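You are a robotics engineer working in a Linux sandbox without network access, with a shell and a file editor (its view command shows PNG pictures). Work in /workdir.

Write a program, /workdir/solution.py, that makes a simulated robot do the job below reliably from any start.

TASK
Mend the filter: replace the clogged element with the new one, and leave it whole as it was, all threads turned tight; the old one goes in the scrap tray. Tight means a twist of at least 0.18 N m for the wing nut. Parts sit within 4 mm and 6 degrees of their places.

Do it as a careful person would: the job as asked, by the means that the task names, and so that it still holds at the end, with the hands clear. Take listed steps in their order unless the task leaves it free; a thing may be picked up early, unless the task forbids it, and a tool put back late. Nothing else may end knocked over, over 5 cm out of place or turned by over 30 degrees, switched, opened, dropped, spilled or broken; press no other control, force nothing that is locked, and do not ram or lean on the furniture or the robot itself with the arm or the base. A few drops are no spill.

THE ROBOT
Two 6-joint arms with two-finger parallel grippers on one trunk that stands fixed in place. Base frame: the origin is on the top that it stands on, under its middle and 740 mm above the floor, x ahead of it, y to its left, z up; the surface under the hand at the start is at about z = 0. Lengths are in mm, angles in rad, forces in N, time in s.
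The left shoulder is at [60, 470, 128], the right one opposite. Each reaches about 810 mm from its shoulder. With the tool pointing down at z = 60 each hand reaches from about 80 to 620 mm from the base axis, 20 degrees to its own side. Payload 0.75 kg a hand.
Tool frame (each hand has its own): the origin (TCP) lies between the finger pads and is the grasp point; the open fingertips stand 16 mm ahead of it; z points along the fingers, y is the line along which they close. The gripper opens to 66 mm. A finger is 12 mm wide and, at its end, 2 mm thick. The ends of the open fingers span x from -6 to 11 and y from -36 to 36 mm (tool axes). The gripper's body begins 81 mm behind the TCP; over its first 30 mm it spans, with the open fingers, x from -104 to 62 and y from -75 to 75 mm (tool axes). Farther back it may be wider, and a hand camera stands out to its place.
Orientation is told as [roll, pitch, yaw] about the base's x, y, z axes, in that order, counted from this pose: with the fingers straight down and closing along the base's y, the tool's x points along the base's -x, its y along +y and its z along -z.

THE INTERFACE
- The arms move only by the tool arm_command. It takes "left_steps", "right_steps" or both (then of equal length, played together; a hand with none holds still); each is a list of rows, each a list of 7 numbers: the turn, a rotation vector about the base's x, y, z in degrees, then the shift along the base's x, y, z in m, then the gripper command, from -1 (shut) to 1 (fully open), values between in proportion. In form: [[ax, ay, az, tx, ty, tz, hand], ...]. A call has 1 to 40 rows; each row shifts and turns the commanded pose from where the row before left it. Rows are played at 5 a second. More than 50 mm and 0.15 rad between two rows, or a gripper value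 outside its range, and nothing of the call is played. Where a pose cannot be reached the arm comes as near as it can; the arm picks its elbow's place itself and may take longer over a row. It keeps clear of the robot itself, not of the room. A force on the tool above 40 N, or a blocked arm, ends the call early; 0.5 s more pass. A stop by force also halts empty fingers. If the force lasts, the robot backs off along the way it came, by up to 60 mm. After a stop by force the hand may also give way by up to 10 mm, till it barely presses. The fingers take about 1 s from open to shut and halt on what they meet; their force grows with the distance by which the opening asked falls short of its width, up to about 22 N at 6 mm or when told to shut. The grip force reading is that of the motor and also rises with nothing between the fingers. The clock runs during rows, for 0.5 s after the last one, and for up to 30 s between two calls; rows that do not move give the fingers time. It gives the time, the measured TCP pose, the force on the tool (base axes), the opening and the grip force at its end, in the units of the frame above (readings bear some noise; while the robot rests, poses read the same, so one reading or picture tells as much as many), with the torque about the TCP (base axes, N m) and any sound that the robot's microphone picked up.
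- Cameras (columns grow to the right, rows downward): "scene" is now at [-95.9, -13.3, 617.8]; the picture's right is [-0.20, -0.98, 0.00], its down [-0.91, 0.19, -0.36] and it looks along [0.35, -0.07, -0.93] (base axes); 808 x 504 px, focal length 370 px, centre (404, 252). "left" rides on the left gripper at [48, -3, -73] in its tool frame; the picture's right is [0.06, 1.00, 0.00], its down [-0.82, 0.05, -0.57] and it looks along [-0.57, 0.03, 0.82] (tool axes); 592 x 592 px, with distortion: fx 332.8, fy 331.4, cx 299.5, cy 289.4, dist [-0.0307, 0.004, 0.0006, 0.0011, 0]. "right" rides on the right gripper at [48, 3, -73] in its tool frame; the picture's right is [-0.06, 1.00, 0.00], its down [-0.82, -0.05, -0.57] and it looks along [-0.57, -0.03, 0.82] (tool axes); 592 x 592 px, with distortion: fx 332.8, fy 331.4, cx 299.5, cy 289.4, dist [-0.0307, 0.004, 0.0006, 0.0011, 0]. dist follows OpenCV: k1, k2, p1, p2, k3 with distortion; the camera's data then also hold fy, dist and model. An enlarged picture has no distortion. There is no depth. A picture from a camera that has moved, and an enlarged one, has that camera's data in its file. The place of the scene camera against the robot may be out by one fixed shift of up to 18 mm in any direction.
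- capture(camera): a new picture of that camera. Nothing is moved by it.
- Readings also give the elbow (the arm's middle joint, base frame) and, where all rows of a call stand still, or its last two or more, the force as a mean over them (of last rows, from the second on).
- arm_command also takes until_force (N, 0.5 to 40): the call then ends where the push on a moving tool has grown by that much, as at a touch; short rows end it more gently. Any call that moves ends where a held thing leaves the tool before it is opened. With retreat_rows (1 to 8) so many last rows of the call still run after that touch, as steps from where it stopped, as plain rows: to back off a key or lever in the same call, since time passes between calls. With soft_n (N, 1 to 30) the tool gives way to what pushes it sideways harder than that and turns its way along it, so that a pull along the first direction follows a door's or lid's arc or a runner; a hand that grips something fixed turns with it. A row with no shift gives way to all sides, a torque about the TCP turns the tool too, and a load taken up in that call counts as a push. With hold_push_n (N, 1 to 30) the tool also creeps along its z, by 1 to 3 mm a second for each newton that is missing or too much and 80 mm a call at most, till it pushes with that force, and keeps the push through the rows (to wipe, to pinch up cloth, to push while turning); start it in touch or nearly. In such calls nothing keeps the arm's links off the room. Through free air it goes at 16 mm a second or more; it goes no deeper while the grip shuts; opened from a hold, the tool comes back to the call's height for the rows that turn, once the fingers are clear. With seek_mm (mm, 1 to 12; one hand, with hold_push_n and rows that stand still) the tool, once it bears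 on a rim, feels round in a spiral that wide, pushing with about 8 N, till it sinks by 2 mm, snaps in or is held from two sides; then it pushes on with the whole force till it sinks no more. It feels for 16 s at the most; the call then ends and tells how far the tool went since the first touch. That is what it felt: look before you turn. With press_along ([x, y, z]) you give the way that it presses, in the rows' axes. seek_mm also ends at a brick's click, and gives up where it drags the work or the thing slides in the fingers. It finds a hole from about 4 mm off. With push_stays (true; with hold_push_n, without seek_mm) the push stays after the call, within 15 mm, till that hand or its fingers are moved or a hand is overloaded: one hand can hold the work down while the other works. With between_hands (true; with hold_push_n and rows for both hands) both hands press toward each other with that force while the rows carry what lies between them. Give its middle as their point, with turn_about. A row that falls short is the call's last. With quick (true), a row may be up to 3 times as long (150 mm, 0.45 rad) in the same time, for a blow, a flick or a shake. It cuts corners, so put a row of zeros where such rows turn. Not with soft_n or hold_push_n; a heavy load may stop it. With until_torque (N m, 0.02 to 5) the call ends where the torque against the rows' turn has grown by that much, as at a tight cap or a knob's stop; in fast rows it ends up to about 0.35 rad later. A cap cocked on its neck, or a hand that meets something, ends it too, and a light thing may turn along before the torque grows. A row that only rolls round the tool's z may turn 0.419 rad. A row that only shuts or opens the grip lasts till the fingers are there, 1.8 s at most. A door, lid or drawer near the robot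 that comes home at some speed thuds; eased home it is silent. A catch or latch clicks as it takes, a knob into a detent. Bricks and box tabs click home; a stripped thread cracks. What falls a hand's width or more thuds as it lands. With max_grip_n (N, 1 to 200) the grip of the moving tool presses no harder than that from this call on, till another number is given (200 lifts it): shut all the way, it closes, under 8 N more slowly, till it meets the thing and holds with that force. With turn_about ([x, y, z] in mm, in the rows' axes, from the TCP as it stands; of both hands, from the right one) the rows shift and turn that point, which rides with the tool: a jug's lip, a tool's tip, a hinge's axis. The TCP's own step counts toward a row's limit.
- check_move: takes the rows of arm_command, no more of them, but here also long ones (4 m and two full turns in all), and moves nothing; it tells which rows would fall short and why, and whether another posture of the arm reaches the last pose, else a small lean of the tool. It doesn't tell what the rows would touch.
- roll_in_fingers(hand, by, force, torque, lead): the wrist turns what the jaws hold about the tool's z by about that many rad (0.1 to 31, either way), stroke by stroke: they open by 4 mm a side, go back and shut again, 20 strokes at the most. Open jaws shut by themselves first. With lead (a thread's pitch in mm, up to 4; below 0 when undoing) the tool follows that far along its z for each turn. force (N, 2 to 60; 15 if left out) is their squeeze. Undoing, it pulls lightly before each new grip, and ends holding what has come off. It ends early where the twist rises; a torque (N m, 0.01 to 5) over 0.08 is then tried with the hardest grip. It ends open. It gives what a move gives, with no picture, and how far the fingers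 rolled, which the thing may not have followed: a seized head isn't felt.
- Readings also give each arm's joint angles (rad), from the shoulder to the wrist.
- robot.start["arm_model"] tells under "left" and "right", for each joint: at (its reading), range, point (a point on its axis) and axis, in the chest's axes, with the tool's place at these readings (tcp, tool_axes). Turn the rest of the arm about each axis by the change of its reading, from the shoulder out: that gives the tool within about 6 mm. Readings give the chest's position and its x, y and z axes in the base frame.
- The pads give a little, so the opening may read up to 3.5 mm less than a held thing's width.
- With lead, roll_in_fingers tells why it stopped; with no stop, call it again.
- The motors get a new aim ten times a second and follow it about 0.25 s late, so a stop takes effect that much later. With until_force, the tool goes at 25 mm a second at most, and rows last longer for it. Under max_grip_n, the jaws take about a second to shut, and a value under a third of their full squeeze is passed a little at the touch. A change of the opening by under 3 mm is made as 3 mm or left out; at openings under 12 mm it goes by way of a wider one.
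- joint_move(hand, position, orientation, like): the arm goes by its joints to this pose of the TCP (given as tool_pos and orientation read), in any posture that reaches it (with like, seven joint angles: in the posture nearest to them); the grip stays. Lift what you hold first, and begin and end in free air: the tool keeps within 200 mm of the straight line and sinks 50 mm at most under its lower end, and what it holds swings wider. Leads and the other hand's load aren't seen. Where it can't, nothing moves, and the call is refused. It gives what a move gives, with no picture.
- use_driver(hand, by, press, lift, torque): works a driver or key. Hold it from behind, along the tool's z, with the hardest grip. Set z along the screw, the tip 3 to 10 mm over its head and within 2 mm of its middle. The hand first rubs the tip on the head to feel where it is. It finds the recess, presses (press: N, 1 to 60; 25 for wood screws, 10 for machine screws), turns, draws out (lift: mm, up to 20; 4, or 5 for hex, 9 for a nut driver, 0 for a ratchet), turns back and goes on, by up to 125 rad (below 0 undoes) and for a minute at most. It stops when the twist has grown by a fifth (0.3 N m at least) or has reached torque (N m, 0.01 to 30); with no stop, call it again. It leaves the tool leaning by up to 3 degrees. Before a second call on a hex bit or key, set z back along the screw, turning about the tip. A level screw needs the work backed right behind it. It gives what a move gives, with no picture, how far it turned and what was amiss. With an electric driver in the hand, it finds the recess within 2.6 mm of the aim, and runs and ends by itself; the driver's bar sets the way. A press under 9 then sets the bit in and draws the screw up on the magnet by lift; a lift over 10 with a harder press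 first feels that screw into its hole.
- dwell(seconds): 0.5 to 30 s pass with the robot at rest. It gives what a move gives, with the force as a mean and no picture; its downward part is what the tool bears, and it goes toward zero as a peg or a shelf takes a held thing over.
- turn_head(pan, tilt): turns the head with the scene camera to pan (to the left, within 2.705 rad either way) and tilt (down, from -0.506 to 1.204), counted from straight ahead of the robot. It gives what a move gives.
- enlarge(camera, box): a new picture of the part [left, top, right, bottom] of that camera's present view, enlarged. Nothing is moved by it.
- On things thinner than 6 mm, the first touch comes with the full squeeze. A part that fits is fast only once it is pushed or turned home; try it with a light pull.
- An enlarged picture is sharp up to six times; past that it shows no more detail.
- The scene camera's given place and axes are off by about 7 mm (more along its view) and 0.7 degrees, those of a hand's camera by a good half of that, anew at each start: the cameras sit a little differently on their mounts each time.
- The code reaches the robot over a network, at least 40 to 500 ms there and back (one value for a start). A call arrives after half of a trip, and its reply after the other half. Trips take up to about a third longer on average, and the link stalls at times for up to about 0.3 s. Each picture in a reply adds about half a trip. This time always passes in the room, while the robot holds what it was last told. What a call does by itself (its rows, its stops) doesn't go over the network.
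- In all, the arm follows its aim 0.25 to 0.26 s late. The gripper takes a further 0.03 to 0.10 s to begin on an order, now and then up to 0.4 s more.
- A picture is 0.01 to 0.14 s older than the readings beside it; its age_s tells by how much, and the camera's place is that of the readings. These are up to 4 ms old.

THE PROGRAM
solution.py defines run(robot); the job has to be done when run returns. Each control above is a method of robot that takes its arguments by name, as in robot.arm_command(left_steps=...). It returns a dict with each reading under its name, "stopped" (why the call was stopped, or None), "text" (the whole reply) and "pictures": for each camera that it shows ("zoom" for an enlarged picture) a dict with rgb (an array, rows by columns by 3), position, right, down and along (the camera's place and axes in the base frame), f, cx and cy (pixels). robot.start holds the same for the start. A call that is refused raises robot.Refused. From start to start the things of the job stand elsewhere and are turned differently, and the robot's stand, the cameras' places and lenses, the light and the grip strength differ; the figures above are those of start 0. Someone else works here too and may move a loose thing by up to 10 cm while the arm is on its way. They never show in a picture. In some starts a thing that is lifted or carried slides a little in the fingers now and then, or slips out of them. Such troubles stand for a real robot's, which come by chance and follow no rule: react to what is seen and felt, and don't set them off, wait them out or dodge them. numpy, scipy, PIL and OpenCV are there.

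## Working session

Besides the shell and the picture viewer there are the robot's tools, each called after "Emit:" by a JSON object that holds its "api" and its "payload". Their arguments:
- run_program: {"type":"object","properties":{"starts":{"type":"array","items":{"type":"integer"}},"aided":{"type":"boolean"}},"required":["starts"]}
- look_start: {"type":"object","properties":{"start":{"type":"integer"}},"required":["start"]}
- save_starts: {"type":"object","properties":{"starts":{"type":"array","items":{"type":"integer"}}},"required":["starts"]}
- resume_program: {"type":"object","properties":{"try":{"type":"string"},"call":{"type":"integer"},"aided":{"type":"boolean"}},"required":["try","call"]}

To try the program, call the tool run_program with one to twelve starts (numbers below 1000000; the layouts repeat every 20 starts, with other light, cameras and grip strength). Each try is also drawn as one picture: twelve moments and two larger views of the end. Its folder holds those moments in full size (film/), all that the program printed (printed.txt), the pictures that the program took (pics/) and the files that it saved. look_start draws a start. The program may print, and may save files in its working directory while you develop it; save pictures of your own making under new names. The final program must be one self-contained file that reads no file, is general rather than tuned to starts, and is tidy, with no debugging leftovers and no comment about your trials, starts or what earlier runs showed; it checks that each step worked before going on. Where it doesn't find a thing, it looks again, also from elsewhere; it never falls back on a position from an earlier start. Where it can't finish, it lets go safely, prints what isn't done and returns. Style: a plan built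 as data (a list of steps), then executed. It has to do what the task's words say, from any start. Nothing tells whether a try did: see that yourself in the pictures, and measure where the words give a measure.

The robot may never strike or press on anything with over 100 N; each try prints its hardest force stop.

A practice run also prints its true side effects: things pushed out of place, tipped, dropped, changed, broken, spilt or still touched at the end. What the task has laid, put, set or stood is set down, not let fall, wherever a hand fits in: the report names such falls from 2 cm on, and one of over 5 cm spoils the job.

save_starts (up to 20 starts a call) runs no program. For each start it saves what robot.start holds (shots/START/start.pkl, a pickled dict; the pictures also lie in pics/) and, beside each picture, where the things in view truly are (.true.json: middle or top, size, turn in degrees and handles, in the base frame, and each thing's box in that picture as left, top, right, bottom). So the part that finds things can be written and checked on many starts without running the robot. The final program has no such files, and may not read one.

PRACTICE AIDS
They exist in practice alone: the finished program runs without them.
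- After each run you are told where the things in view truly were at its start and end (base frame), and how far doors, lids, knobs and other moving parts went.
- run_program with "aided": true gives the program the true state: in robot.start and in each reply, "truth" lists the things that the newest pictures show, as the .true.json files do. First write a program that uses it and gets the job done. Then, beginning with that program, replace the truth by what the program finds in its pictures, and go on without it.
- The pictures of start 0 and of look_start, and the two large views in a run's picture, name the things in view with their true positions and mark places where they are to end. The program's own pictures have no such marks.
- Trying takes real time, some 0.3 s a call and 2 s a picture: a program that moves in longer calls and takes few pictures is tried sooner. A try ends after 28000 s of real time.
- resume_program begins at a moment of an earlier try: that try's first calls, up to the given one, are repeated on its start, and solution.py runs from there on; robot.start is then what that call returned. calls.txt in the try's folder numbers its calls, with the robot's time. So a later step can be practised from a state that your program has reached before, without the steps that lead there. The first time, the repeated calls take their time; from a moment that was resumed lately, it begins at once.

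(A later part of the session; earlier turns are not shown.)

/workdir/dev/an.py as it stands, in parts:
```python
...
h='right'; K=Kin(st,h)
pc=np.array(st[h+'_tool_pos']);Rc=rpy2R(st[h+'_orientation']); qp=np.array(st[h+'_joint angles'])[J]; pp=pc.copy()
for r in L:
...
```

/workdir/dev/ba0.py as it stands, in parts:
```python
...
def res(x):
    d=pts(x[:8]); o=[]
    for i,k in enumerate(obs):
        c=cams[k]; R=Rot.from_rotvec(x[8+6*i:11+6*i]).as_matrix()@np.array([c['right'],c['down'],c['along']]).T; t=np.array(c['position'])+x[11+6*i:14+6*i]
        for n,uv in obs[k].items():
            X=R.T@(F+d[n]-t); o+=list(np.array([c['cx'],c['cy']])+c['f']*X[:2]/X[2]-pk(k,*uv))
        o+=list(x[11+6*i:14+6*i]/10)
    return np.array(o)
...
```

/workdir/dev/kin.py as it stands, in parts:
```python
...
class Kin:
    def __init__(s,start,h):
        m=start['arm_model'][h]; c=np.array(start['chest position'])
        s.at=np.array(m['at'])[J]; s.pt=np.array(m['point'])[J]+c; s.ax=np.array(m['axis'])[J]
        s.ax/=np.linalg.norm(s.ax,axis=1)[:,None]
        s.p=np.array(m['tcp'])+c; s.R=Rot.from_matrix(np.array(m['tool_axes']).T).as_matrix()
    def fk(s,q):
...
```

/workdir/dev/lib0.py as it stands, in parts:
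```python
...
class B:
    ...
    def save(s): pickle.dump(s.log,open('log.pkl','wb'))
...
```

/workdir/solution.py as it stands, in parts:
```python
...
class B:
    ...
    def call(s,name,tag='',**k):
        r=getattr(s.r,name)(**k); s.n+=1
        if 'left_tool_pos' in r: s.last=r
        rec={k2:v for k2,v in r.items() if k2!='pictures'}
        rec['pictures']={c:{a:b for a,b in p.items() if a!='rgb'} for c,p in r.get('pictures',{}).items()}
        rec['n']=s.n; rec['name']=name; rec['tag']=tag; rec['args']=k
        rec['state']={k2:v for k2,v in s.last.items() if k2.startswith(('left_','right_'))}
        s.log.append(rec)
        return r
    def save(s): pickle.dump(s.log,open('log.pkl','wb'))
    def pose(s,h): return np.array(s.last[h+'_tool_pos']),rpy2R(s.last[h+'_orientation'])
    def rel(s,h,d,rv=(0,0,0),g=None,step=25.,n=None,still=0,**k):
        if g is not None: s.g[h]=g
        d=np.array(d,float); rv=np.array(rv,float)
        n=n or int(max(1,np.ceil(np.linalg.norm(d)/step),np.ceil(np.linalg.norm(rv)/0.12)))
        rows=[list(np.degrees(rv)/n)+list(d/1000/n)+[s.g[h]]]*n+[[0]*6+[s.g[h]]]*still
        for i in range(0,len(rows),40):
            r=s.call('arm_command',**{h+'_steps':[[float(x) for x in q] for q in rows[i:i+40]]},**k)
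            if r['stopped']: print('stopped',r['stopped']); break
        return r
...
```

View /tmp/a.png

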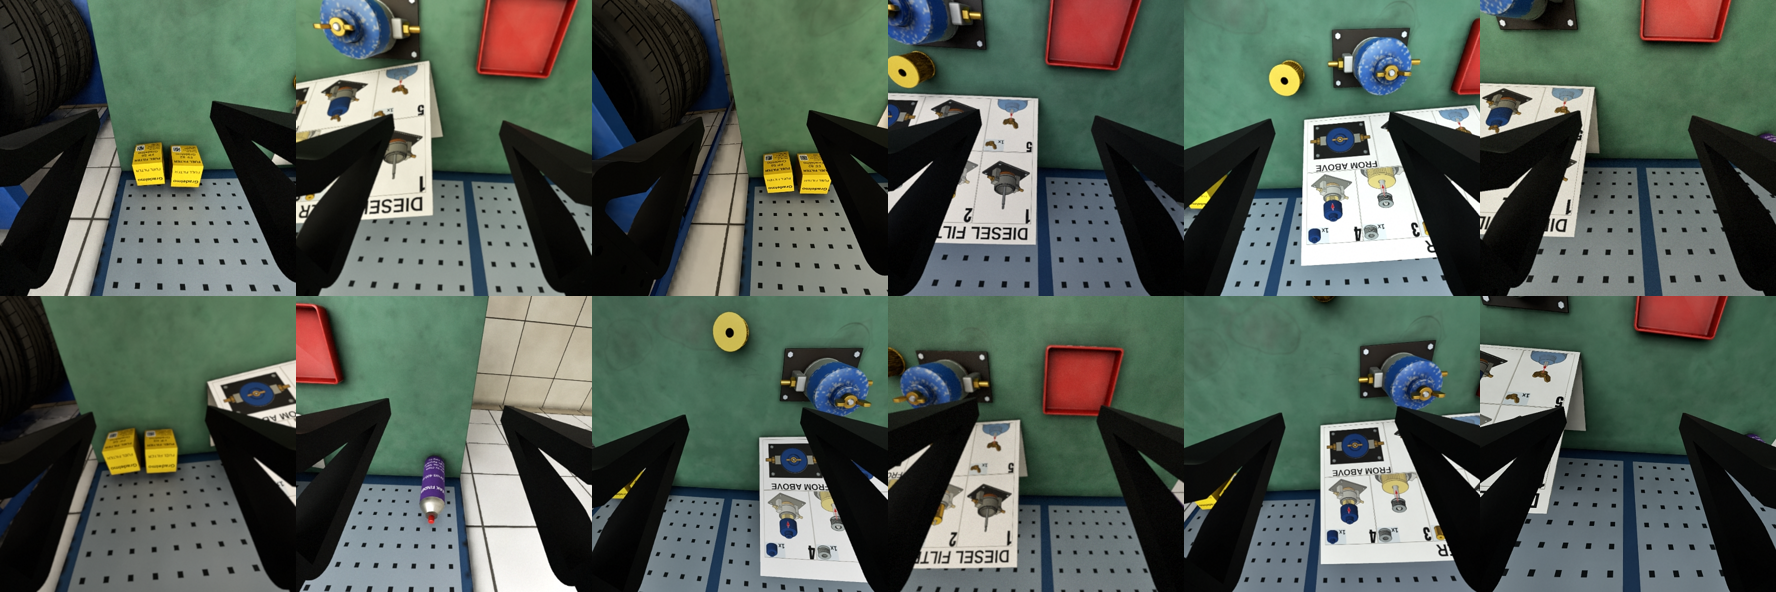

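```bash
cd /workdir && mkdir -p src && cat > src/10_geom.py <<'E'
import cv2
import numpy as np
from scipy.spatial.transform import Rotation

UP = np.array([0.0, 0.0, 1.0])
FINGERS_DOWN = np.diag([-1.0, 1.0, -1.0])


# ---------------------------------------------------------------- geometry

def rot(vector):
    return Rotation.from_rotvec(vector).as_matrix()


def rotvec(matrix):
    return Rotation.from_matrix(matrix).as_rotvec()


def unit(vector):
    return np.asarray(vector, float) / np.linalg.norm(vector)


def wrap(angle, period=2 * np.pi):
    return (angle + period / 2) % period - period / 2


def swing(a, b):
    """The smallest turn that lays direction a on direction b."""
    axis = np.cross(a, b)
    size = np.linalg.norm(axis)
    return rot(axis / size * np.arctan2(size, np.dot(a, b))) if size > 1e-9 else np.eye(3)


class Pose:
    """A rigid frame: axes R (as columns) and origin p."""

    def __init__(self, R=np.eye(3), p=(0, 0, 0)):
        self.R, self.p = np.array(R, float), np.array(p, float)

    def __matmul__(self, other):
        return Pose(self.R @ other.R, self.R @ other.p + self.p)

    def __call__(self, points):
        return np.asarray(points, float) @ self.R.T + self.p

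    @property
    def inv(self):
        return Pose(self.R.T, -self.R.T @ self.p)

    @property
    def z(self):
        return self.R[:, 2]

    @property
    def tilt(self):
        return np.degrees(np.arccos(np.clip(self.R[2, 2], -1, 1)))

    @property
    def yaw(self):
        return np.arctan2(self.R[1, 0], self.R[0, 0])

    def shifted(self, shift):
        return Pose(self.R, self.p + shift)

    def turned(self, turn, about):
        return Pose(turn @ self.R, turn @ (self.p - about) + about)


def standing(place, yaw=0.0):
    return Pose(rot(UP * yaw), place)

E
cat > src/30_vision.py <<'E'

# ---------------------------------------------------------------- pictures

TABLE_GREEN = np.array([80.0, 117.0, 91.0])


def ramp(value, low, high):
    return np.clip((value - low) / (high - low), 0, 1)


def shade(rgb, colour):
    """How much white-balanced pixels look like a colour, from 0 to 1."""
    r, g, b = np.moveaxis(rgb + 5.0, -1, 0)
    top = np.maximum(np.maximum(r, g), b)
    if colour == "green":
        return ramp(g / r, 1.12, 1.32) * ramp(g / b, 1.0, 1.14) * ramp(g, 18, 34)
    if colour == "blue":
        return ramp(b / r, 1.2, 1.55) * ramp(b / g, 0.95, 1.15) * ramp(b, 20, 40)
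    if colour == "yellow":
        return ramp(g / b, 1.2, 1.6) * ramp(r / g, 0.85, 1.0) * ramp(r / g, 2.1, 1.7) * ramp(r, 25, 50)
    if colour == "red":
        return ramp(r / g, 1.7, 2.3) * ramp(g / b, 1.7, 1.3) * ramp(r, 30, 60)
    if colour == "light":
        return ramp(np.minimum(np.minimum(r, g), b) / top, 0.7, 0.84) * ramp(top, 65, 115)
    if colour == "dark":
        return ramp(top, 120, 85) * (1 - shade(rgb, "green")) * (1 - shade(rgb, "blue")) * (1 - shade(rgb, "yellow"))
    if colour == "black":
        return ramp(top, 55, 32)
    if colour == "paint":
        return np.maximum(shade(rgb, "blue"), 0.6 * shade(rgb, "light"))
    raise ValueError(colour)


def white_balance(rgb):
    """Gains that give the table its usual green; None if too little of it shows."""
    pixels = cv2.blur(rgb, (5, 5))[::4, ::4].reshape(-1, 3).astype(float)
    r, g, b = pixels.T
    table = pixels[(g > 1.18 * r) & (g > 1.03 * b) & (g > 45)]
    if len(table) < 0.04 * len(pixels):
        return None
    lit = table[table[:, 1] >= np.percentile(table[:, 1], 30)]
    return TABLE_GREEN / np.median(lit, axis=0)


class View:
    """A picture with its camera."""

    def __init__(self, picture, gains=None):
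        rgb = np.asarray(picture["rgb"])
        self.f = picture["f"]
        self.centre = np.array([picture["cx"], picture["cy"]]) - 0.5
        if picture.get("dist") is not None:
            lens = np.array([[self.f, 0, self.centre[0]], [0, picture["fy"], self.centre[1]], [0, 0, 1]])
            ideal = lens.copy()
            ideal[1, 1] = self.f
            rgb = cv2.undistort(rgb, lens, np.array(picture["dist"], float), None, ideal)
        if gains is None:
            gains = white_balance(rgb)
        self.gains = np.ones(3) if gains is None else gains
        self.rgb = (cv2.GaussianBlur(rgb.astype(np.float32), (0, 0), 0.7) * self.gains).astype(np.float32)
        self.size = np.array(rgb.shape[1::-1])
        axes = np.array([picture["right"], picture["down"], picture["along"]]).T
        self.camera = Pose(Rotation.from_matrix(axes).as_matrix(), picture["position"])

    def project(self, points):
        local = self.camera.inv(points)
        return self.centre + self.f * local[..., :2] / np.maximum(local[..., 2:], 5.0)

    def rays(self, pixels):
        flat = (np.asarray(pixels, float) - self.centre) / self.f
        return np.concatenate([flat, np.ones_like(flat[..., :1])], axis=-1) @ self.camera.R.T

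    def at_height(self, pixels, z):
        rays = self.rays(pixels)
        return self.camera.p + rays * (z - self.camera.p[2]) / rays[..., 2:]

    def shows(self, pixels, margin=0):
        return np.all((pixels >= margin) & (pixels <= self.size - 1 - margin), axis=-1)

    def sample(self, pixels):
        pixels = pixels.astype(np.float32)
        return cv2.remap(self.rgb, pixels[..., 0], pixels[..., 1], cv2.INTER_LINEAR, borderMode=cv2.BORDER_REPLICATE)


# ---------------------------------------------------------------- fitting shapes to pictures

def paint(view, bodies):
    """Draws bodies, given as (solids, pose), far to near. Returns the picture of solid numbers and the outlines."""
    drawn = []
    for number, (solids, pose) in enumerate(bodies):
        for solid in solids:
            world = pose(solid.points)
            if view.camera.inv(world)[:, 2].min() < 8:
                continue
            pixels = view.project(world)
            hull = cv2.convexHull(pixels.astype(np.float32), returnPoints=False)[:, 0]
            drawn.append((number, solid, hull, pixels[hull]))
    labels = np.full(view.size[::-1], -1, np.int32)
    for label, (_, _, _, outline) in enumerate(drawn):
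        cv2.fillConvexPoly(labels, np.round(np.clip(outline, -8000, 8000) * 8).astype(np.int32), label, shift=3)
    return labels, drawn


def outline_points(view, bodies, own, spacing=3.0):
    """Points on the visible colour borders of body number own: places on it, outward normals, colours."""
    labels, drawn = paint(view, bodies)
    colours = np.array([solid.colour for _, solid, _, _ in drawn] + [""])
    found = []
    for label, (number, solid, hull, outline) in enumerate(drawn):
        if number != own or not solid.weight:
            continue
        sides = np.roll(outline, -1, axis=0) - outline
        lengths = np.linalg.norm(sides, axis=1) + 1e-9
        ends = np.cumsum(lengths)
        marks = np.arange(spacing / 2, ends[-1], max(spacing, ends[-1] / 250))
        side = np.searchsorted(ends, marks)
        share = (1 - (ends[side] - marks) / lengths[side])[:, None]
        places = solid.points[hull[side]] * (1 - share) + solid.points[np.roll(hull, -1)[side]] * share
        normals = sides[side, ::-1] * [1, -1] / lengths[side, None]
        pixels = view.project(bodies[own][1](places))
        keep = view.shows(pixels, 6)
        places, normals, pixels = places[keep], normals[keep], pixels[keep]
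        inner, outer = (labels[tuple(np.round(pixels + k * normals).astype(int).T[::-1])] for k in (-1.5, 3.5))
        keep = (inner == label) & (outer < label) & (colours[outer] != solid.colour)
        if keep.any():
            found.append((solid, places[keep], normals[keep]))
    return found


def find_borders(view, pixels, normals, colour, reach):
    """Along each normal, the offset in pixels at which the colour ends, and how clearly it does."""
    steps = np.arange(-reach - 4, reach + 5)
    profile = view.sample(pixels[:, None] + steps[:, None] * normals[:, None])
    member = shade(profile, colour)
    middle = np.arange(4, len(steps) - 4)
    drop = sum(member[:, middle - k] - member[:, middle + k] for k in (1, 2, 3)) / 3
    change = np.linalg.norm(profile[:, middle - 1] - profile[:, middle + 1], axis=2)
    change /= change.max(axis=1, keepdims=True) + 1e-6
    best = np.argmax(drop * (0.7 + 0.3 * change) - 0.25 * (steps[middle] / reach) ** 2, axis=1)
    rows = np.arange(len(pixels))
    window = profile[rows[:, None], best[:, None] + np.arange(1, 8)]
    contrast = window[:, 0] - window[:, -1]
    inside = np.einsum("nkc,nc->nk", window - window[:, -1:], contrast) / (np.sum(contrast ** 2, 1)[:, None] + 1e-6)
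    return steps[middle][best] + np.clip(inside.sum(axis=1) - 3.5, -2, 2), drop[rows, best]


def fit(view, bodies, own, slack, pivot=(0, 0, 0), reaches=(14, 9, 6, 4, 3, 3)):
    """Moves body number own onto its borders in the picture.

    slack: how far it may be off, as (shift x, y, z in mm, turn x, y, z in degrees) about the pivot on it.
    Returns its pose and the share of its outline that the picture bears out.
    """
    bodies = list(bodies)
    solids, first = bodies[own]
    pose, share = first, 0.0
    stiffness = 1 / (np.array(slack, float) * np.repeat([1, np.pi / 180], 3)) ** 2
    for reach in reaches:
        bodies[own] = (solids, pose)
        groups = outline_points(view, bodies, own)
        if sum(len(places) for _, places, _ in groups) < 12:
            return pose, 0.0
        columns = []
        for solid, places, normals in groups:
            pixels = view.project(pose(places))
            offset, clear = find_borders(view, pixels, normals, solid.colour, reach)
            columns.append((places, normals, pixels + offset[:, None] * normals,
                            ramp(clear, 0.2, 0.5), np.full(len(places), solid.weight)))
        places, normals, targets, clear, weight = map(np.concatenate, zip(*columns))
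        for _ in range(4):
            world, centre = pose(places), pose(pivot)
            local = view.camera.inv(world)
            miss = np.sum((targets - view.project(world)) * normals, axis=1)
            pull = np.column_stack([normals, -np.sum(normals * local[:, :2], axis=1) / local[:, 2]])
            pull = (pull * view.f / local[:, 2:]) @ view.camera.R.T
            jacobian = np.hstack([pull, np.cross(world - centre, pull)])
            trust = 0.3 * weight * clear / (1 + (miss / (reach / 4)) ** 2) / max(1.0, reach / 4) ** 2
            moved = np.r_[centre - first(pivot), rotvec(pose.R @ first.R.T)]
            step = np.linalg.solve((jacobian.T * trust) @ jacobian + np.diag(stiffness),
                                   (jacobian.T * trust) @ miss - stiffness * moved)
            pose = pose.turned(rot(step[3:]), centre).shifted(step[:3])
        share = np.sum(weight * clear * (np.abs(miss) < 1.5)) / np.sum(weight)
    return pose, share

E
cat > dev/models0.py <<'E'
class Solid:
    def __init__(self, points, colour, weight=1.0):
        self.points, self.colour, self.weight = np.array(points, float), colour, weight
def lathe(*profile, sides=48, at=(0, 0)):
    a = np.arange(sides) * 2 * np.pi / sides
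    return np.vstack([np.column_stack([at[0] + r * np.cos(a), at[1] + r * np.sin(a), np.full(sides, z)]) for r, z in profile])
def block(xs, ys, zs):
    return np.array([[x, y, z] for x in xs for y in ys for z in zs],float)
D=dict(px=55,py=75,pz=6,bx=45,by=65,bz=9.5,br=5.5,nz=54,ny=86,nr=4,hy0=56,hy1=63,hr=8.5,qx=12,qy=56,qz=68,
       cr=39,cz0=76,cz1=120,kr=15,kz0=128,kz1=144,ur=9,uz=156,sz=160,sr=3.2,wx=22.5,wz=168,wz1=160,wt=2,wx2=17,wx1=19,wz0=153)
def base(d):
    S=[Solid(block((-d['px'],d['px']),(-d['py'],d['py']),(0,d['pz'])),'dark')]
    S+=[Solid(lathe((d['br'],d['bz']),sides=6,at=(a*d['bx'],b*d['by'])),'light',2) for a in(-1,1) for b in(-1,1)]
    for b in (-1,1):
        along=np.array([[1,0,0],[0,0,1],[0,b,0]])
        S.append(Solid(lathe((d['nr'],d['hy1']),(d['nr'],d['ny']),sides=24)@along+[0,0,d['nz']],'yellow',2))
        S.append(Solid(lathe((d['hr'],d['hy0']),(d['hr'],d['hy1']),sides=6)@along+[0,0,d['nz']],'yellow',0))
        S.append(Solid(block((-d['qx'],d['qx']),(b*38,b*d['qy']),(6,d['qz'])),'light',0.3))
    S.append(Solid(lathe((40,30),(39,76)),'light',0))
    return S
def cover(d):
    return [Solid(lathe((d['cr'],d['cz0']),(d['cr'],d['cz1']),(d['kr'],d['kz0'])),'paint'),Solid(lathe((d['kr'],d['kz0']),(d['kr'],d['kz1'])),'paint')]
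def nut(d):
    S=[Solid(lathe((d['ur'],144),(d['ur'],d['uz'])),'yellow')]
    S.append(Solid(lathe((d['sr'],d['sz'])),'light'))
    for b in (-1,1):
        S.append(Solid([[x,b*y,z] for x in(-d['wt'],d['wt']) for y,z in((8,146),(8,156),(d['wx2'],d['wz']),(d['wx'],d['wz']-1),(d['wx'],d['wz1']),(d['wx1'],d['wz0']))],'yellow'))
    return S
E
cat > dev/util.py <<'E'
import json,pickle,glob,os,sys
from PIL import Image
np.set_printoptions(precision=2,suppress=True,linewidth=200)
def load(f,gains=None):
    p=json.load(open(f[:-4]+'.json')); p['rgb']=np.array(Image.open(f).convert('RGB')); return View(p,gains)
def overlay(v,bodies,owns=None,sc=1,crop=None):
    im=np.clip(v.rgb,0,255).astype(np.uint8); im=cv2.resize(im,None,fx=sc,fy=sc,interpolation=cv2.INTER_CUBIC)
    for o in (owns if owns is not None else range(len(bodies))):
        for s,pl,n in outline_points(v,bodies,o):
            px=v.project(bodies[o][1](pl)); off,cl=find_borders(v,px,n,s.colour,3)
            for u,ok in zip((px+0.5)*sc-0.5,(cl>0.3)&(abs(off)<1.5)):
                cv2.circle(im,tuple(np.round(u*8).astype(int)),6,(255,0,255) if ok else (255,0,0),-1,cv2.LINE_AA,3)
    if crop is not None:
        c=np.array(crop)*sc; im=im[int(max(c[1],0)):int(c[3]),int(max(c[0],0)):int(c[2])]
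    return im
def sheet(ims,cols,out='/tmp/a.png',labels=None):
    h=max(i.shape[0] for i in ims); w=max(i.shape[1] for i in ims); rows=-(-len(ims)//cols)
    M=np.zeros((h*rows,w*cols,3),np.uint8)
    for k,i in enumerate(ims):
        i=np.ascontiguousarray(i)
        if labels: cv2.putText(i,str(labels[k]),(3,14),0,0.45,(255,255,0),1,cv2.LINE_AA)
        M[k//cols*h:k//cols*h+i.shape[0],k%cols*w:k%cols*w+i.shape[1]]=i
    Image.fromarray(M).save(out)
def calibrate(views,poses,build,d,free,rounds=4,reach=4,prior=3.0,posefree=True):
    """views[i] sees build(d,i) (list of solids) at poses[i]; fits dims and poses together"""
    from scipy.optimize import least_squares
    from scipy.sparse import lil_matrix
    d=dict(d); d0=dict(d)
    for it in range(rounds):
        rows=[];rhs=[];W=[];n=len(free)+6*len(views)
        for i,v in enumerate(views):
            S=build(d,i); Sd=[build({**d,k:d[k]+0.05},i) for k in free]
            for s,pl,nm in outline_points(v,[(S,poses[i])],0):
                si=[j for j,x in enumerate(S) if x is s][0]
                # locate each sample between two vertices
                hull=cv2.convexHull(v.project(poses[i](s.points)).astype(np.float32),returnPoints=False)[:,0]
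                A=s.points[hull];Bv=s.points[np.roll(hull,-1)];e=Bv-A
                lam=np.clip(np.einsum('nkc,kc->nk',pl[:,None]-A,e)/(np.sum(e*e,1)+1e-9),0,1)
                k=np.argmin(np.linalg.norm(A+lam[...,None]*e-pl[:,None],axis=2),1); l=lam[np.arange(len(pl)),k][:,None]
                px=v.project(poses[i](pl)); off,cl=find_borders(v,px,nm,s.colour,reach)
                Jm=np.zeros((len(pl),n))
                for j in range(len(free)):
                    P=Sd[j][si].points; q=P[hull[k]]*(1-l)+P[np.roll(hull,-1)[k]]*l
                    Jm[:,j]=np.sum((v.project(poses[i](q))-px)*nm,1)/0.05
                for j in range(6):
                    x=np.zeros(6);x[j]=0.01
                    Jm[:,len(free)+6*i+j]=np.sum((v.project(poses[i].turned(rot(np.radians(x[3:])),poses[i].p).shifted(x[:3])(pl))-px)*nm,1)/0.01
                rows.append(Jm);rhs.append(off);W.append(ramp(cl,0.2,0.5)*s.weight/(1+(off/(reach/4))**2))
        Jm=np.vstack(rows);r=np.concatenate(rhs);W=np.concatenate(W)
        reg=np.r_[np.full(len(free),1/prior**2),np.tile(1/np.array(posefree if not isinstance(posefree,bool) else [30,30,30,10,10,10],float)**2,len(views))]
        x=np.linalg.solve((Jm.T*W)@Jm+np.diag(reg),(Jm.T*W)@r-np.r_[[(d[k]-d0[k])/prior**2 for k in free],np.zeros(6*len(views))])
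        for j,k in enumerate(free): d[k]+=x[j]
        for i in range(len(views)):
            y=x[len(free)+6*i:][:6]; poses[i]=poses[i].turned(rot(np.radians(y[3:])),poses[i].p).shifted(y[:3])
    print('rms',np.sqrt(np.sum(W*r*r)/W.sum()).round(2),{k:round(float(d[k]),2) for k in free})
    return d
E
cat > dev/c1.py <<'E'
for f in ('src/10_geom.py','src/30_vision.py','dev/models0.py','dev/util.py'): exec(open(f).read())
ba=pickle.load(open('dev/ba0.pkl','rb')); V=[];P=[]
build=lambda d,i=0:base(d)+cover(d)+nut(d)
for n,x in ba.items():
    v=load(f'runs/005_start8/pics/{n}_zoom.png')
    true=Pose(rot(x[:3])@v.camera.R,v.camera.p+x[3:])
    p=v.camera@true.inv@standing([300,100,0])
    p,sh=fit(v,[(build(D),p)],0,[10,10,10,5,5,5]); print(n,round(sh,2)); V.append(v);P.append(p)
free=[k for k in D if k not in('px','py','kz0','cz0')]
d=calibrate(V,P,build,D,free,rounds=6,reach=8)
d=calibrate(V,P,build,d,free,rounds=8,reach=3)
sheet([overlay(V[i],[(build(d),P[i])]) for i in (0,2,4,5,6,7)],3)
pickle.dump((d,[(p.R,p.p) for p in P]),open('dev/c1.pkl','wb'))
E
time python3 dev/c1.py
```

```text
005 0.43
010 0.45
015 0.45
019 0.42
024 0.45
029 0.45
033 0.46
042 0.42
rms 0.87 {'pz': 3.64, 'bx': 43.91, 'by': 63.81, 'bz': 7.56, 'br': 5.4, 'nz': 51.51, 'ny': 83.0, 'nr': 4.85, 'hy0': 56.0, 'hy1': 63.0, 'hr': 8.5, 'qx': 13.43, 'qy': 55.07, 'qz': 63.91, 'cr': 39.48, 'cz1': 120.75, 'kr': 15.64, 'kz1': 149.0, 'ur': 9.05, 'uz': 155.14, 'sz': 155.92, 'sr': 3.86, 'wx': 21.71, 'wz': 166.47, 'wz1': 161.72, 'wt': 2.31, 'wx2': 13.41, 'wx1': 19.5, 'wz0': 151.9}
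rms 0.51 {'pz': 3.64, 'bx': 43.89, 'by': 63.82, 'bz': 7.71, 'br': 5.38, 'nz': 51.49, 'ny': 82.98, 'nr': 4.84, 'hy0': 56.0, 'hy1': 63.0, 'hr': 8.5, 'qx': 13.56, 'qy': 55.15, 'qz': 63.68, 'cr': 39.5, 'cz1': 120.74, 'kr': 16.68, 'kz1': 148.62, 'ur': 9.16, 'uz': 155.01, 'sz': 155.5, 'sr': 3.91, 'wx': 21.74, 'wz': 166.53, 'wz1': 162.0, 'wt': 2.33, 'wx2': 13.15, 'wx1': 19.52, 'wz0': 152.0}
real	0m7.509s
user	0m8.061s
sys	0m0.311s
```

View /tmp/a.png

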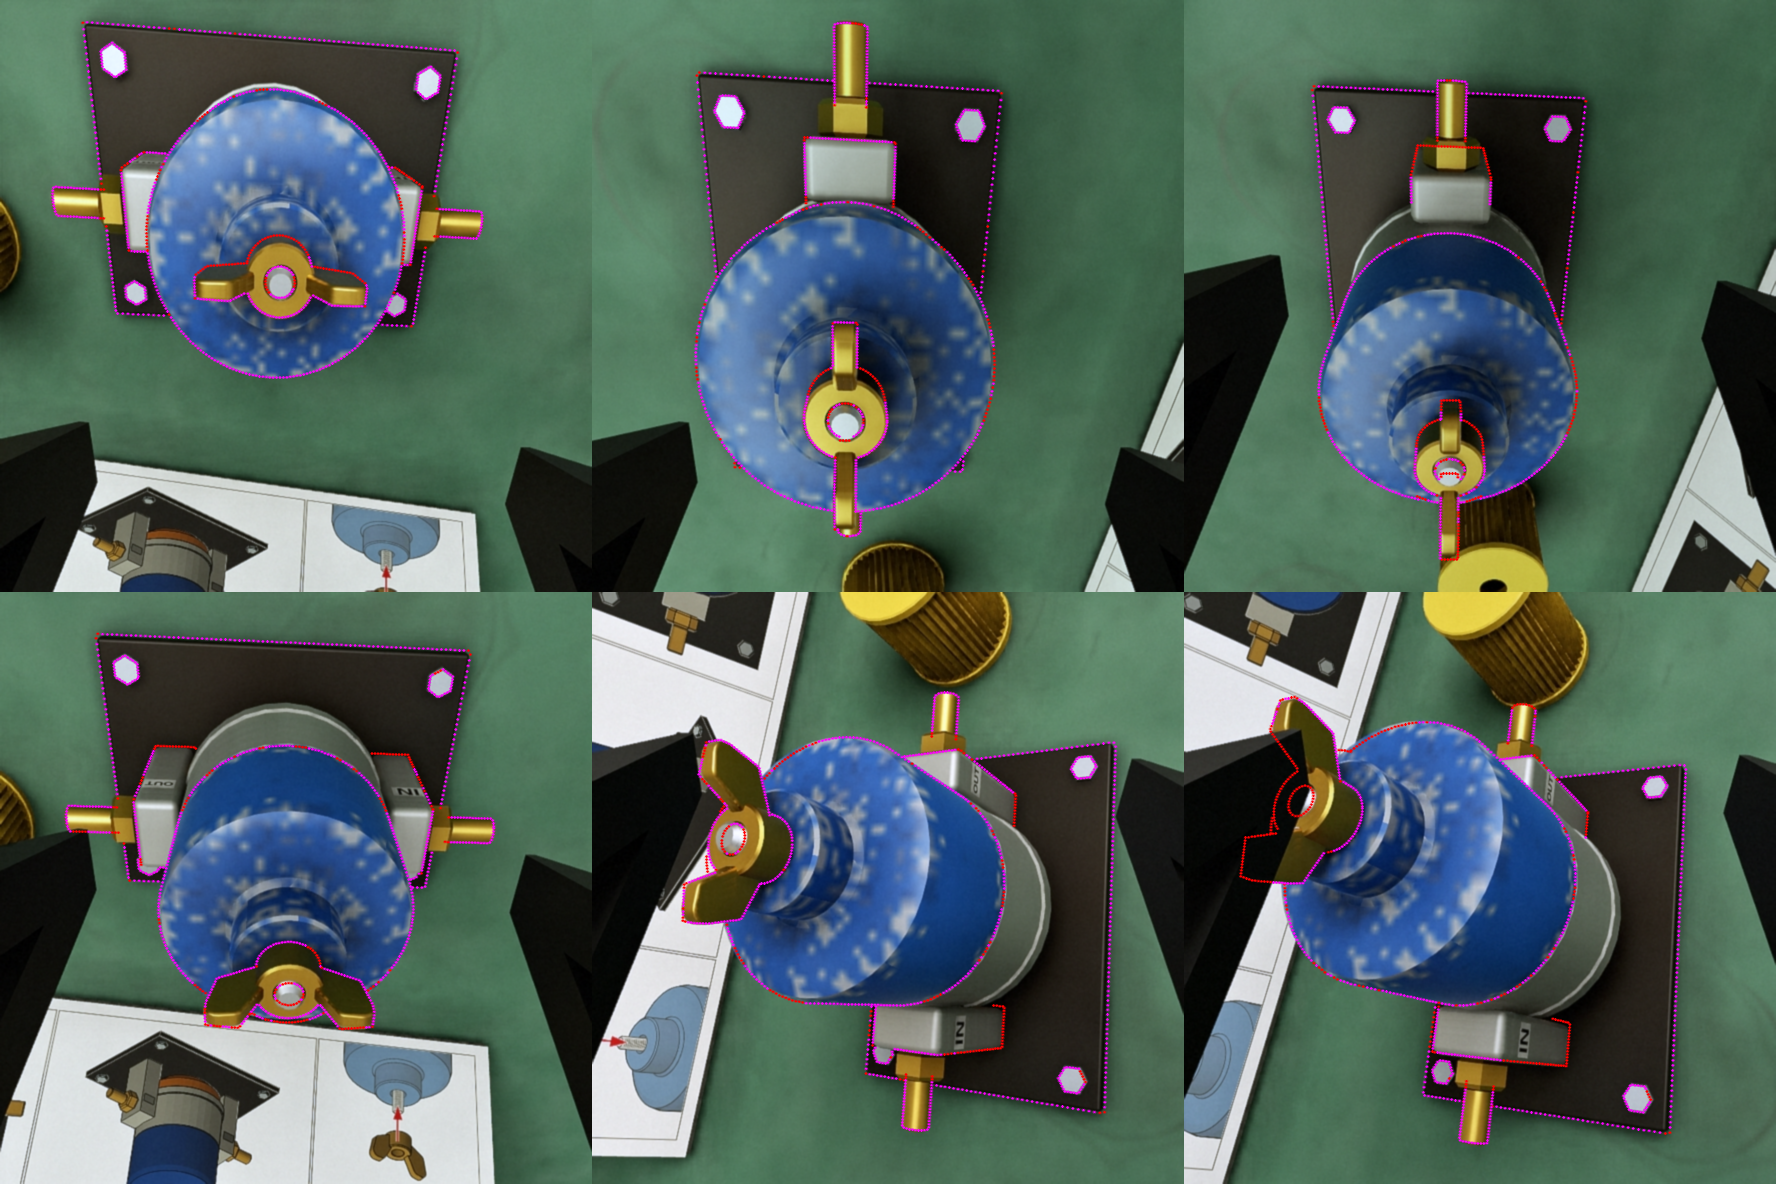

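```bash
cd /workdir && cat > src/40_arm.py <<'E'

# ---------------------------------------------------------------- arms

JOINTS = [0, 1, 3, 4, 5, 6]
DEAD_BAND = np.array([6.0, 14.0, 10.0, 2.0, 3.0, 6.0]) / 1000
FULL_OPENING = 66.0


class Trouble(Exception):
    """A step did not work."""


class Arm:
    """One arm. Its joints trail their command by a dead band, which every move makes up for."""

    def __init__(self, bot, hand):
        self.bot, self.hand = bot, hand
        model, chest = bot.state["arm_model"][hand], np.array(bot.state["chest position"])
        self.zero = np.array(model["at"])[JOINTS]
        self.limits = np.array(model["range"])[JOINTS]
        self.pivots = np.array(model["point"])[JOINTS] + chest
        self.axes = np.array([unit(axis) for axis in np.array(model["axis"])[JOINTS]])
        self.tool_zero = Pose(rot(rotvec(np.array(model["tool_axes"]).T)), np.array(model["tcp"]) + chest)
        self.shoulder = self.pivots[1]
        self.lead = np.zeros(6)
        self.grip = 1.0

    def reading(self, name):
        return np.array(self.bot.state[f"{self.hand}_{name}"], float)

    @property
    def read_pose(self):
        turn = Rotation.from_euler("xyz", self.reading("orientation")).as_matrix()
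        return Pose(turn @ FINGERS_DOWN, self.reading("tool_pos"))

    @property
    def opening(self):
        return float(self.reading("opening"))

    @property
    def joints(self):
        return self.inverse(self.read_pose, self.reading("joint angles")[JOINTS])[0]

    def forward(self, joints):
        """The tool's pose and its Jacobian."""
        chain, axes, pivots = Pose(), [], []
        for axis, pivot, turn in zip(self.axes, self.pivots, Rotation.from_rotvec(
                self.axes * (joints - self.zero)[:, None]).as_matrix()):
            axes.append(chain.R @ axis)
            pivots.append(chain(pivot))
            chain = chain @ Pose(turn, pivot - turn @ pivot)
        tool = chain @ self.tool_zero
        return tool, np.vstack([np.cross(axes, tool.p - np.array(pivots)).T, np.array(axes).T])

    def inverse(self, pose, joints):
        """Joint angles near the given ones for a pose, and whether they reach it."""
        joints, scale = np.array(joints, float), np.repeat([1.0, 200.0], 3)
        for _ in range(25):
            tool, jacobian = self.forward(joints)
            miss = np.r_[pose.p - tool.p, rotvec(pose.R @ tool.R.T)] * scale
            if np.abs(miss).max() < 0.02:
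                return joints, True
            jacobian = jacobian * scale[:, None]
            step = np.linalg.solve(jacobian.T @ jacobian + 4 * np.eye(6), jacobian.T @ miss)
            joints = np.clip(joints + step / max(1, np.abs(step).max() / 0.4), *self.limits.T)
        return joints, False

    def play(self, path, still=1, **options):
        """Sends the joints along a path, one row for each of its points."""
        start = self.joints
        lead, last, aim, rows = self.lead.copy(), start, self.forward(start + self.lead)[0], []
        for joints in path:
            moving = np.abs(joints - last) > 0.0008
            lead = np.where(moving, DEAD_BAND * np.sign(joints - last), lead)
            last = np.where(moving, joints, last)
            goal = self.forward(last + lead)[0]
            rows.append([*np.degrees(rotvec(goal.R @ aim.R.T)), *((goal.p - aim.p) / 1000), self.grip])
            aim = goal
        rows += [[0.0] * 6 + [self.grip]] * still
        reply = self.send(rows, **options)
        shortfall = last - self.joints
        self.lead = np.where(np.abs(self.joints - start) > 0.002, lead, np.clip(lead + shortfall, -DEAD_BAND, DEAD_BAND))
        return reply

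    def send(self, rows, **options):
        for first in range(0, len(rows), 40):
            steps = [[float(x) for x in row] for row in rows[first:first + 40]]
            reply = self.bot.call("arm_command", **{self.hand + "_steps": steps}, **options)
            if reply["stopped"]:
                break
        return reply

    def line(self, goal, step=25.0, **options):
        """Moves the read pose straight to the goal."""
        here, joints = self.read_pose, self.joints
        turn = rotvec(goal.R @ here.R.T)
        count = int(np.ceil(max(np.linalg.norm(goal.p - here.p) / step, np.linalg.norm(turn) / 0.1, 1e-3)))
        path = []
        for share in np.arange(1, count + 1) / count:
            joints, _ = self.inverse(Pose(rot(turn * share) @ here.R, here.p + share * (goal.p - here.p)), joints)
            path.append(joints)
        return self.play(path, **options)

E
cat > dev/bot0.py <<'E'
import pickle
np.set_printoptions(precision=1,suppress=True,linewidth=200)
class Bot:
    def __init__(s,robot):
        s.robot=robot; s.state=dict(robot.start); s.log=[]; s.n=0; s.tag=''
        s.arms={h:Arm(s,h) for h in('left','right')}
    def call(s,name,**k):
        r=getattr(s.robot,name)(**k); s.n+=1; s.state.update(r)
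        rec={a:b for a,b in s.state.items() if a!='pictures'}
        rec['pictures']={c:{a:b for a,b in p.items() if a!='rgb'} for c,p in r.get('pictures',{}).items()}
        rec.update(n=s.n,name=name,args=k,tag=s.tag); s.log.append(rec)
        if r.get('stopped'): print(s.n,'stopped',r['stopped'])
        return r
    def save(s): pickle.dump(s.log,open('log.pkl','wb'))
    def truth(s,name):
        for t in s.state.get('truth',[]):
            if t['name']==name and 'centre' in t: return t
def down(p,yaw=0): return Pose(rot(UP*yaw)@FINGERS_DOWN,p)
E
cat > dev/e4.py <<'E'
def run(robot):
    b=Bot(robot); rng=np.random.default_rng(0)
    F=np.array(b.truth('wing nut')['centre'])
    a=b.arms['right' if F[1]<=0 else 'left']; o=b.arms['left' if F[1]<=0 else 'right']; s=np.sign(a.shoulder[1])
    o.line(down([250,-400*s,320]))
    for i in range(25):
        g=down(F+[0,0,45]+rng.uniform(-6,6,3),-s*1.0); g=g.turned(rot(rng.uniform(-.02,.02,3)),g.p)
        out=[]
        for k in range(3):
            a.line(g,step=25 if i==0 and k==0 else 4); out.append(str(a.read_pose.p-g.p)); 
            if k==0: e=(a.joints-a.inverse(g,a.joints)[0])*1000; l=a.lead*1000
        print(*out,e.round().astype(int),l.round().astype(int))
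    if abs(F[1])<1:
        a.line(down([200,-120,250],1.57)); 
        o.line(down([200,250,320],-1.57)); 
        R=rot([-1.2,0,0])@down([0,0,0],-1.57).R
        o.line(Pose(R,[200,20,280]))
        for g in (1,-0.4,-1):
            a.grip=g; a.play([],still=6)
            b.call('enlarge',camera=a.hand,box=[150,100,450,400])
        a.grip=1
        for yaw in (1.57,0.0):
            a.line(down([200,-120,250],yaw)); b.call('capture',camera=o.hand); b.call('enlarge',camera=o.hand,box=[150,150,450,450])
    b.save()
E
mk(){ cat src/10_geom.py src/30_vision.py src/40_arm.py dev/bot0.py $1 > solution.py; }; mk dev/e4.py
```

```text
(no output)
```

Emit:
{"api": "run_program", "payload": {"starts": [7,8], "aided": true}}

```text
start 7: the program ran to its end; ended at 114 s after 91 calls; force stops 0; side effects: none; picture: runs/007_start7/film.png
truly, at the start (base frame, mm): new element middle [81.0, -256.0, 33.0], turned 36.0 degrees; filter cover middle [200.0, 0.0, 110.0], turned -90.0 degrees; wing nut middle [200.0, 0.0, 156.0], turned -90.0 degrees; scrap tray top [200.0, 270.0, 4.0], turned -90.0 degrees; diesel filter leaflet middle [390.0, -93.0, 133.0], turned -79.0 degrees; scrap tray middle [200.0, 270.0, 15.0], turned -90.0 degrees
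truly, at the end (base frame, mm): new element middle [81.0, -256.0, 33.0], turned 36.0 degrees; filter cover middle [200.0, 0.0, 110.0], turned -90.0 degrees; wing nut middle [200.0, 0.0, 156.0], turned -90.0 degrees; scrap tray top [200.0, 270.0, 4.0], turned -90.0 degrees; diesel filter leaflet middle [390.0, -93.0, 133.0], turned -79.0 degrees; scrap tray middle [200.0, 270.0, 15.0], turned -90.0 degrees
[-2.4 -1.3 -6.4] [ 1.1  0.5 -1. ] [-0.   0.6  1. ] [-3  0 22 18 -9  1] [  6  14 -10   2  -3  -6]
[0.8 0.8 4.1] [-2.4 -0.9 -6.6] [ 2.7 -0.2  0.7] [ -1  -1 -12   0   4  -2] [ -6 -14 -10   2  -3   6]
[0.7 0.9 2.3] [-0.7 -0.1  0.9] [-0.9 -0.5 -0.3] [ -3   2 -12   6   5   4] [ -6 -14  10  -2   3  -6]
[-0.2 -0.4 -3. ] [0.4 0.4 2.1] [-1.6  0.3 -0.1] [  0  -2  13   1 -10  -5] [ 6 14 10 -2 -3  6]
[1.6 0.7 2.8] [-1.1 -0.5 -3.6] [ 0.3 -0.1  0.3] [-2 -1 -8 -1  0 -2] [ -6 -14 -10   2  -3  -6]
[ 1.2  0.  -2.9] [-0.2  0.   2.8] [-0.1 -0.1  1.1] [ -3   0   9   1 -10  -7] [ 6 14 10 -2 -3  6]
[-1.3  1.4 -1.7] [ 1.4 -1.6  0.5] [-0.6 -0.6  0.3] [ 3  4 -1  1 -3  1] [  6  14 -10   1   3   6]
[ 0.1  0.6 -1. ] [ 0.6 -0.8  0.9] [ 1.  -0.6 -4.7] [ 0  2  0  1 -2 -2] [ -6 -14  10  -2  -3  -6]
[-0.3 -0.3  3.8] [-1.2  0.8  0.2] [ 1.1 -0.4 -0. ] [ 0 -7  0  1 -1  4] [  6  14 -10   2   3   6]
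[ 0.1 -0.1  1.1] [-0.4 -0.2  0.1] [ 0.8 -0.4 -2.2] [ 1 -4  3 -3 -3  6] [ -6 -14  10  -2  -3  -6]
[0.3 3.  0.9] [-0.3 -2.9  0.5] [ 0.   1.5 -1.2] [ -1   1  -5   5 -10  -3] [ -6  14 -10   2  -3  -6]
[0.2 0.2 0.7] [-0.1 -0.  -0.4] [-0.7 -0.8  0.3] [  1   4 -10  -2   8   5] [  6  14 -10   2   3   6]
[-0.4  0.4 -0.6] [1.  0.1 0.2] [-0.2  0.3  0. ] [ 0  4 -5  3  4  1] [ -6 -14  10   2  -3  -6]
[-0.7 -0.6  1.8] [-0.4  0.3 -1. ] [ 1.3 -0.3 -0.8] [ 2 -8  7 -1 -5  1] [ -6 -14  10   2  -3  -6]
[-0.6  0.5  1.2] [0.8 0.6 0.3] [-0.9 -0.4  0.1] [ 0  1 -6  4  3 -3] [  6 -14  10  -2  -3   6]
[ 0.6 -1.4 -1.1] [-0.2 -0.1  0.2] [-0.2  0.1  0.3] [-3 -3  8  3 -2 -3] [ -6  14 -10   2   3  -6]
[0.2 1.5 2.5] [-0.3 -1.3 -1.1] [ 0.7  1.  -1.7] [ 2  1 -9 -4  0  0] [  6 -14 -10  -2   3   6]
[ 0.3 -1.6 -1.1] [-0.8 -0.4  1.8] [0.3 0.  2.2] [-1 -8 16 -1 -9  6] [-6 14 10 -2 -3 -6]
[0.9 2.7 3. ] [-2.1 -2.2 -6.2] [0.9 1.3 1.2] [  0   0 -11  -1  -5  -5] [  6 -14 -10   2   3   6]
[-1.4 -0.2 -0. ] [ 0.1 -0.3 -0.1] [0.  0.2 0.5] [ 1 -3  6  5 -3  1] [ -6 -14  10   2   3  -6]
[-0.4  0.3 -0.3] [ 2.  -0.4 -1.2] [-0.4  0.1  0.4] [ 1 -2  4 -1 -4 -2] [  6 -14  10  -2  -3   6]
[-1.3  0.2 -1.3] [ 0.5 -0.4 -0.3] [-0.3  0.7  1.3] [ 0  0  4  5 -3  3] [-6 14 10  2 -3 -6]
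[ 1.2 -0.9  1.1] [-0.6  0.7  0.3] [-1.1 -1.8  0.5] [-3  2 -8 -1 10 -2] [ -5  14 -10   2   3  -6]
[1.7 1.9 0.2] [ 0.5 -1.1  0.1] [0.3 0.7 0.1] [ -3   1  -2   2 -10   1] [ -6 -14  10   2  -3   6]
[-0.5 -1.7 -3. ] [ 0.  -0.2  1.9] [-1.1 -0.5 -2.8] [-1 -3 15  2 -4  1] [ 6 14 10 -2 -3 -6]

start 8: the program ran to its end; ended at 88 s after 76 calls; force stops 0; side effects: none; picture: runs/007_start8/film.png
truly, at the start (base frame, mm): new element middle [324.0, -44.0, 33.0], turned 72.0 degrees; filter cover middle [300.0, 100.0, 110.0], turned -90.0 degrees; wing nut middle [300.0, 100.0, 156.0], turned -90.0 degrees; scrap tray top [300.0, 370.0, 4.0], turned -90.0 degrees; scrap tray middle [300.0, 370.0, 15.0], turned -90.0 degrees; fuel filter box middle [610.0, -450.0, 45.0], turned -85.0 degrees; fuel filter box middle [620.0, -355.0, 45.0], turned -93.0 degrees; diesel filter leaflet middle [536.0, 14.0, 133.0], turned -98.0 degrees
truly, at the end (base frame, mm): new element middle [324.0, -44.0, 33.0], turned 72.0 degrees; filter cover middle [300.0, 100.0, 110.0], turned -90.0 degrees; wing nut middle [300.0, 100.0, 156.0], turned -90.0 degrees; scrap tray top [300.0, 370.0, 4.0], turned -90.0 degrees; diesel filter leaflet middle [536.0, 14.0, 133.0], turned -98.0 degrees; scrap tray middle [300.0, 370.0, 15.0], turned -90.0 degrees
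[-0.3 -1.4 -5.6] [-0.2  1.1  3.7] [ 0.9  1.3 -1.8] [-2 11  3  9 -4  0] [  6  14 -10   2  -3  -6]
[-1.5 -0.2 -3.7] [-0.5 -0.3  3.1] [ 0.   1.2 -4.3] [ 1  1 11  5 -7  3] [  6  14 -10  -2   3  -6]
[ 0.7 -1.4  2.2] [-0.2  0.1  1.3] [-0.6  0.4 -2.7] [  1   3 -12  -1   5  -1] [ -6  14 -10   2  -3   6]
[ 0.  -0.8  3. ] [-0.2  0.1 -0.8] [ 0.7 -0.2 -1.4] [  2   2 -12  -2  10  -2] [  6 -14  10  -2  -3   6]
[ 0.7 -0.   1.2] [-1.   0.3  0.9] [ 0.2  0.2 -2.8] [  0   4 -10  -3   9   3] [  6  14 -10  -2   3   5]
[0.  0.3 1.7] [-0.9 -0.2 -1.1] [ 2.5 -1.1  3.4] [ 2 -6  3 -5 -3 -5] [  5 -14  10  -2  -3  -6]
[-2.4  0.5 -2.5] [ 1.2  0.6 -0.4] [ 0.4 -0.7  3.8] [ 3 -1 10  1 -2  1] [ -6 -14  10   2   3  -6]
[-0.1  0.1 -4.3] [-0.3 -0.2  2. ] [-0.8  0.1 -1.4] [ 0  6  6  0 -3 -2] [  6  14 -10  -2   1   6]
[-0.6  0.2  1.1] [-0.5 -0.1 -0.1] [ 1.1 -1.2 -0.6] [ 1  4 -9  0 13  1] [ -6 -14  10   2   3  -6]
[ 0.4 -0.1 -0.4] [-1.9  1.6  1.1] [ 1.5 -0.9 -1.7] [-2  2 -1  2  0 -7] [  6  14 -10  -2   3   6]
[-0.5 -0.4  1.2] [ 0.1  0.6 -0.4] [ 0.3  0.1 -0.8] [ 2 -4  1 -1 -3  5] [ -6 -14  10   2  -3   6]
[-0.6 -0.7  1.4] [ 0.8 -0.7  0.1] [-0.6  1.3  0.8] [ 5 -5  2 -6 -5  2] [ -6 -14  10   2  -3  -6]
[-0.4 -0.5 -2.1] [1.5 0.1 3.2] [-1.8 -0.1 -1.7] [ 3  4  2 -3 -2  4] [ -6  14 -10  -2   3   6]
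[ 1.1  0.3 -0.9] [ 0.1 -0.4  1.4] [-0.6  1.1 -2.5] [-4  6 -6  3  7 -3] [ -6  14 -10  -2   3  -6]
[ 0.3 -1.4  2.3] [-0.3  0.2 -0. ] [ 0.5  0.3 -1.3] [ 1  1 -9 -1  2  2] [  6 -14  10  -2  -3   6]
[-1.   0.3 -1. ] [ 0.4 -0.8  1.3] [0.4 0.9 0.7] [ 2 -4  9 -1 -7  2] [-6 14 10  2 -3 -6]
[ 0.7 -0.8  1.2] [-0.5  0.3  0. ] [ 1.4 -1.2 -2.3] [ -2   5 -11   3   8   0] [  6 -14 -10  -2   3  -6]
[-1.2  1.4 -1.1] [ 1.7 -1.7  5.1] [-2.3  1.  -5.4] [ 2  1  2 -2  8  3] [-6 14 10  2 -3  6]
[0.6 0.7 1.1] [-0.7 -1.5 -1.6] [-0.5  2.1  3.3] [-1 -3  1 -3  0  0] [  6 -14   9   2  -3  -6]
[ 1.3 -3.3 -1.6] [-0.1  2.3  1. ] [-0.4 -1.3 -0.6] [ -2  12 -12   7  -1  -3] [ -6  14 -10   2   3  -6]
[-0.7  1.1  1. ] [ 0.3  0.1 -1.5] [ 0.8 -0.2  1.4] [  2 -12  14  -5 -11   4] [  6 -14  10  -2  -3   6]
[-1.5 -0.3 -2.9] [ 1.  -0.3  0.8] [-0.7  1.1  0.2] [ 3  1  9 -1 -6  3] [-6 14 10  2 -3 -6]
[-0.  -0.1  1.9] [-0.  -0.7  0.2] [-1.7  2.  -0.3] [ 0 -4 -1  0 -1 -5] [ -6 -14 -10   2   3  -6]
[ 1.9 -1.7 -1.3] [ 1.3 -1.   1. ] [-0.7  0.4 -0.2] [ -1  10 -11   0   2   1] [ -5  14 -10  -2   3  -6]
[-0.8  0.7  0.8] [-0.6  0.4 -0.2] [ 0.9 -1.4 -0.4] [ 0  0 -3  1  8 -4] [  6 -14  10  -2  -3   6]
```

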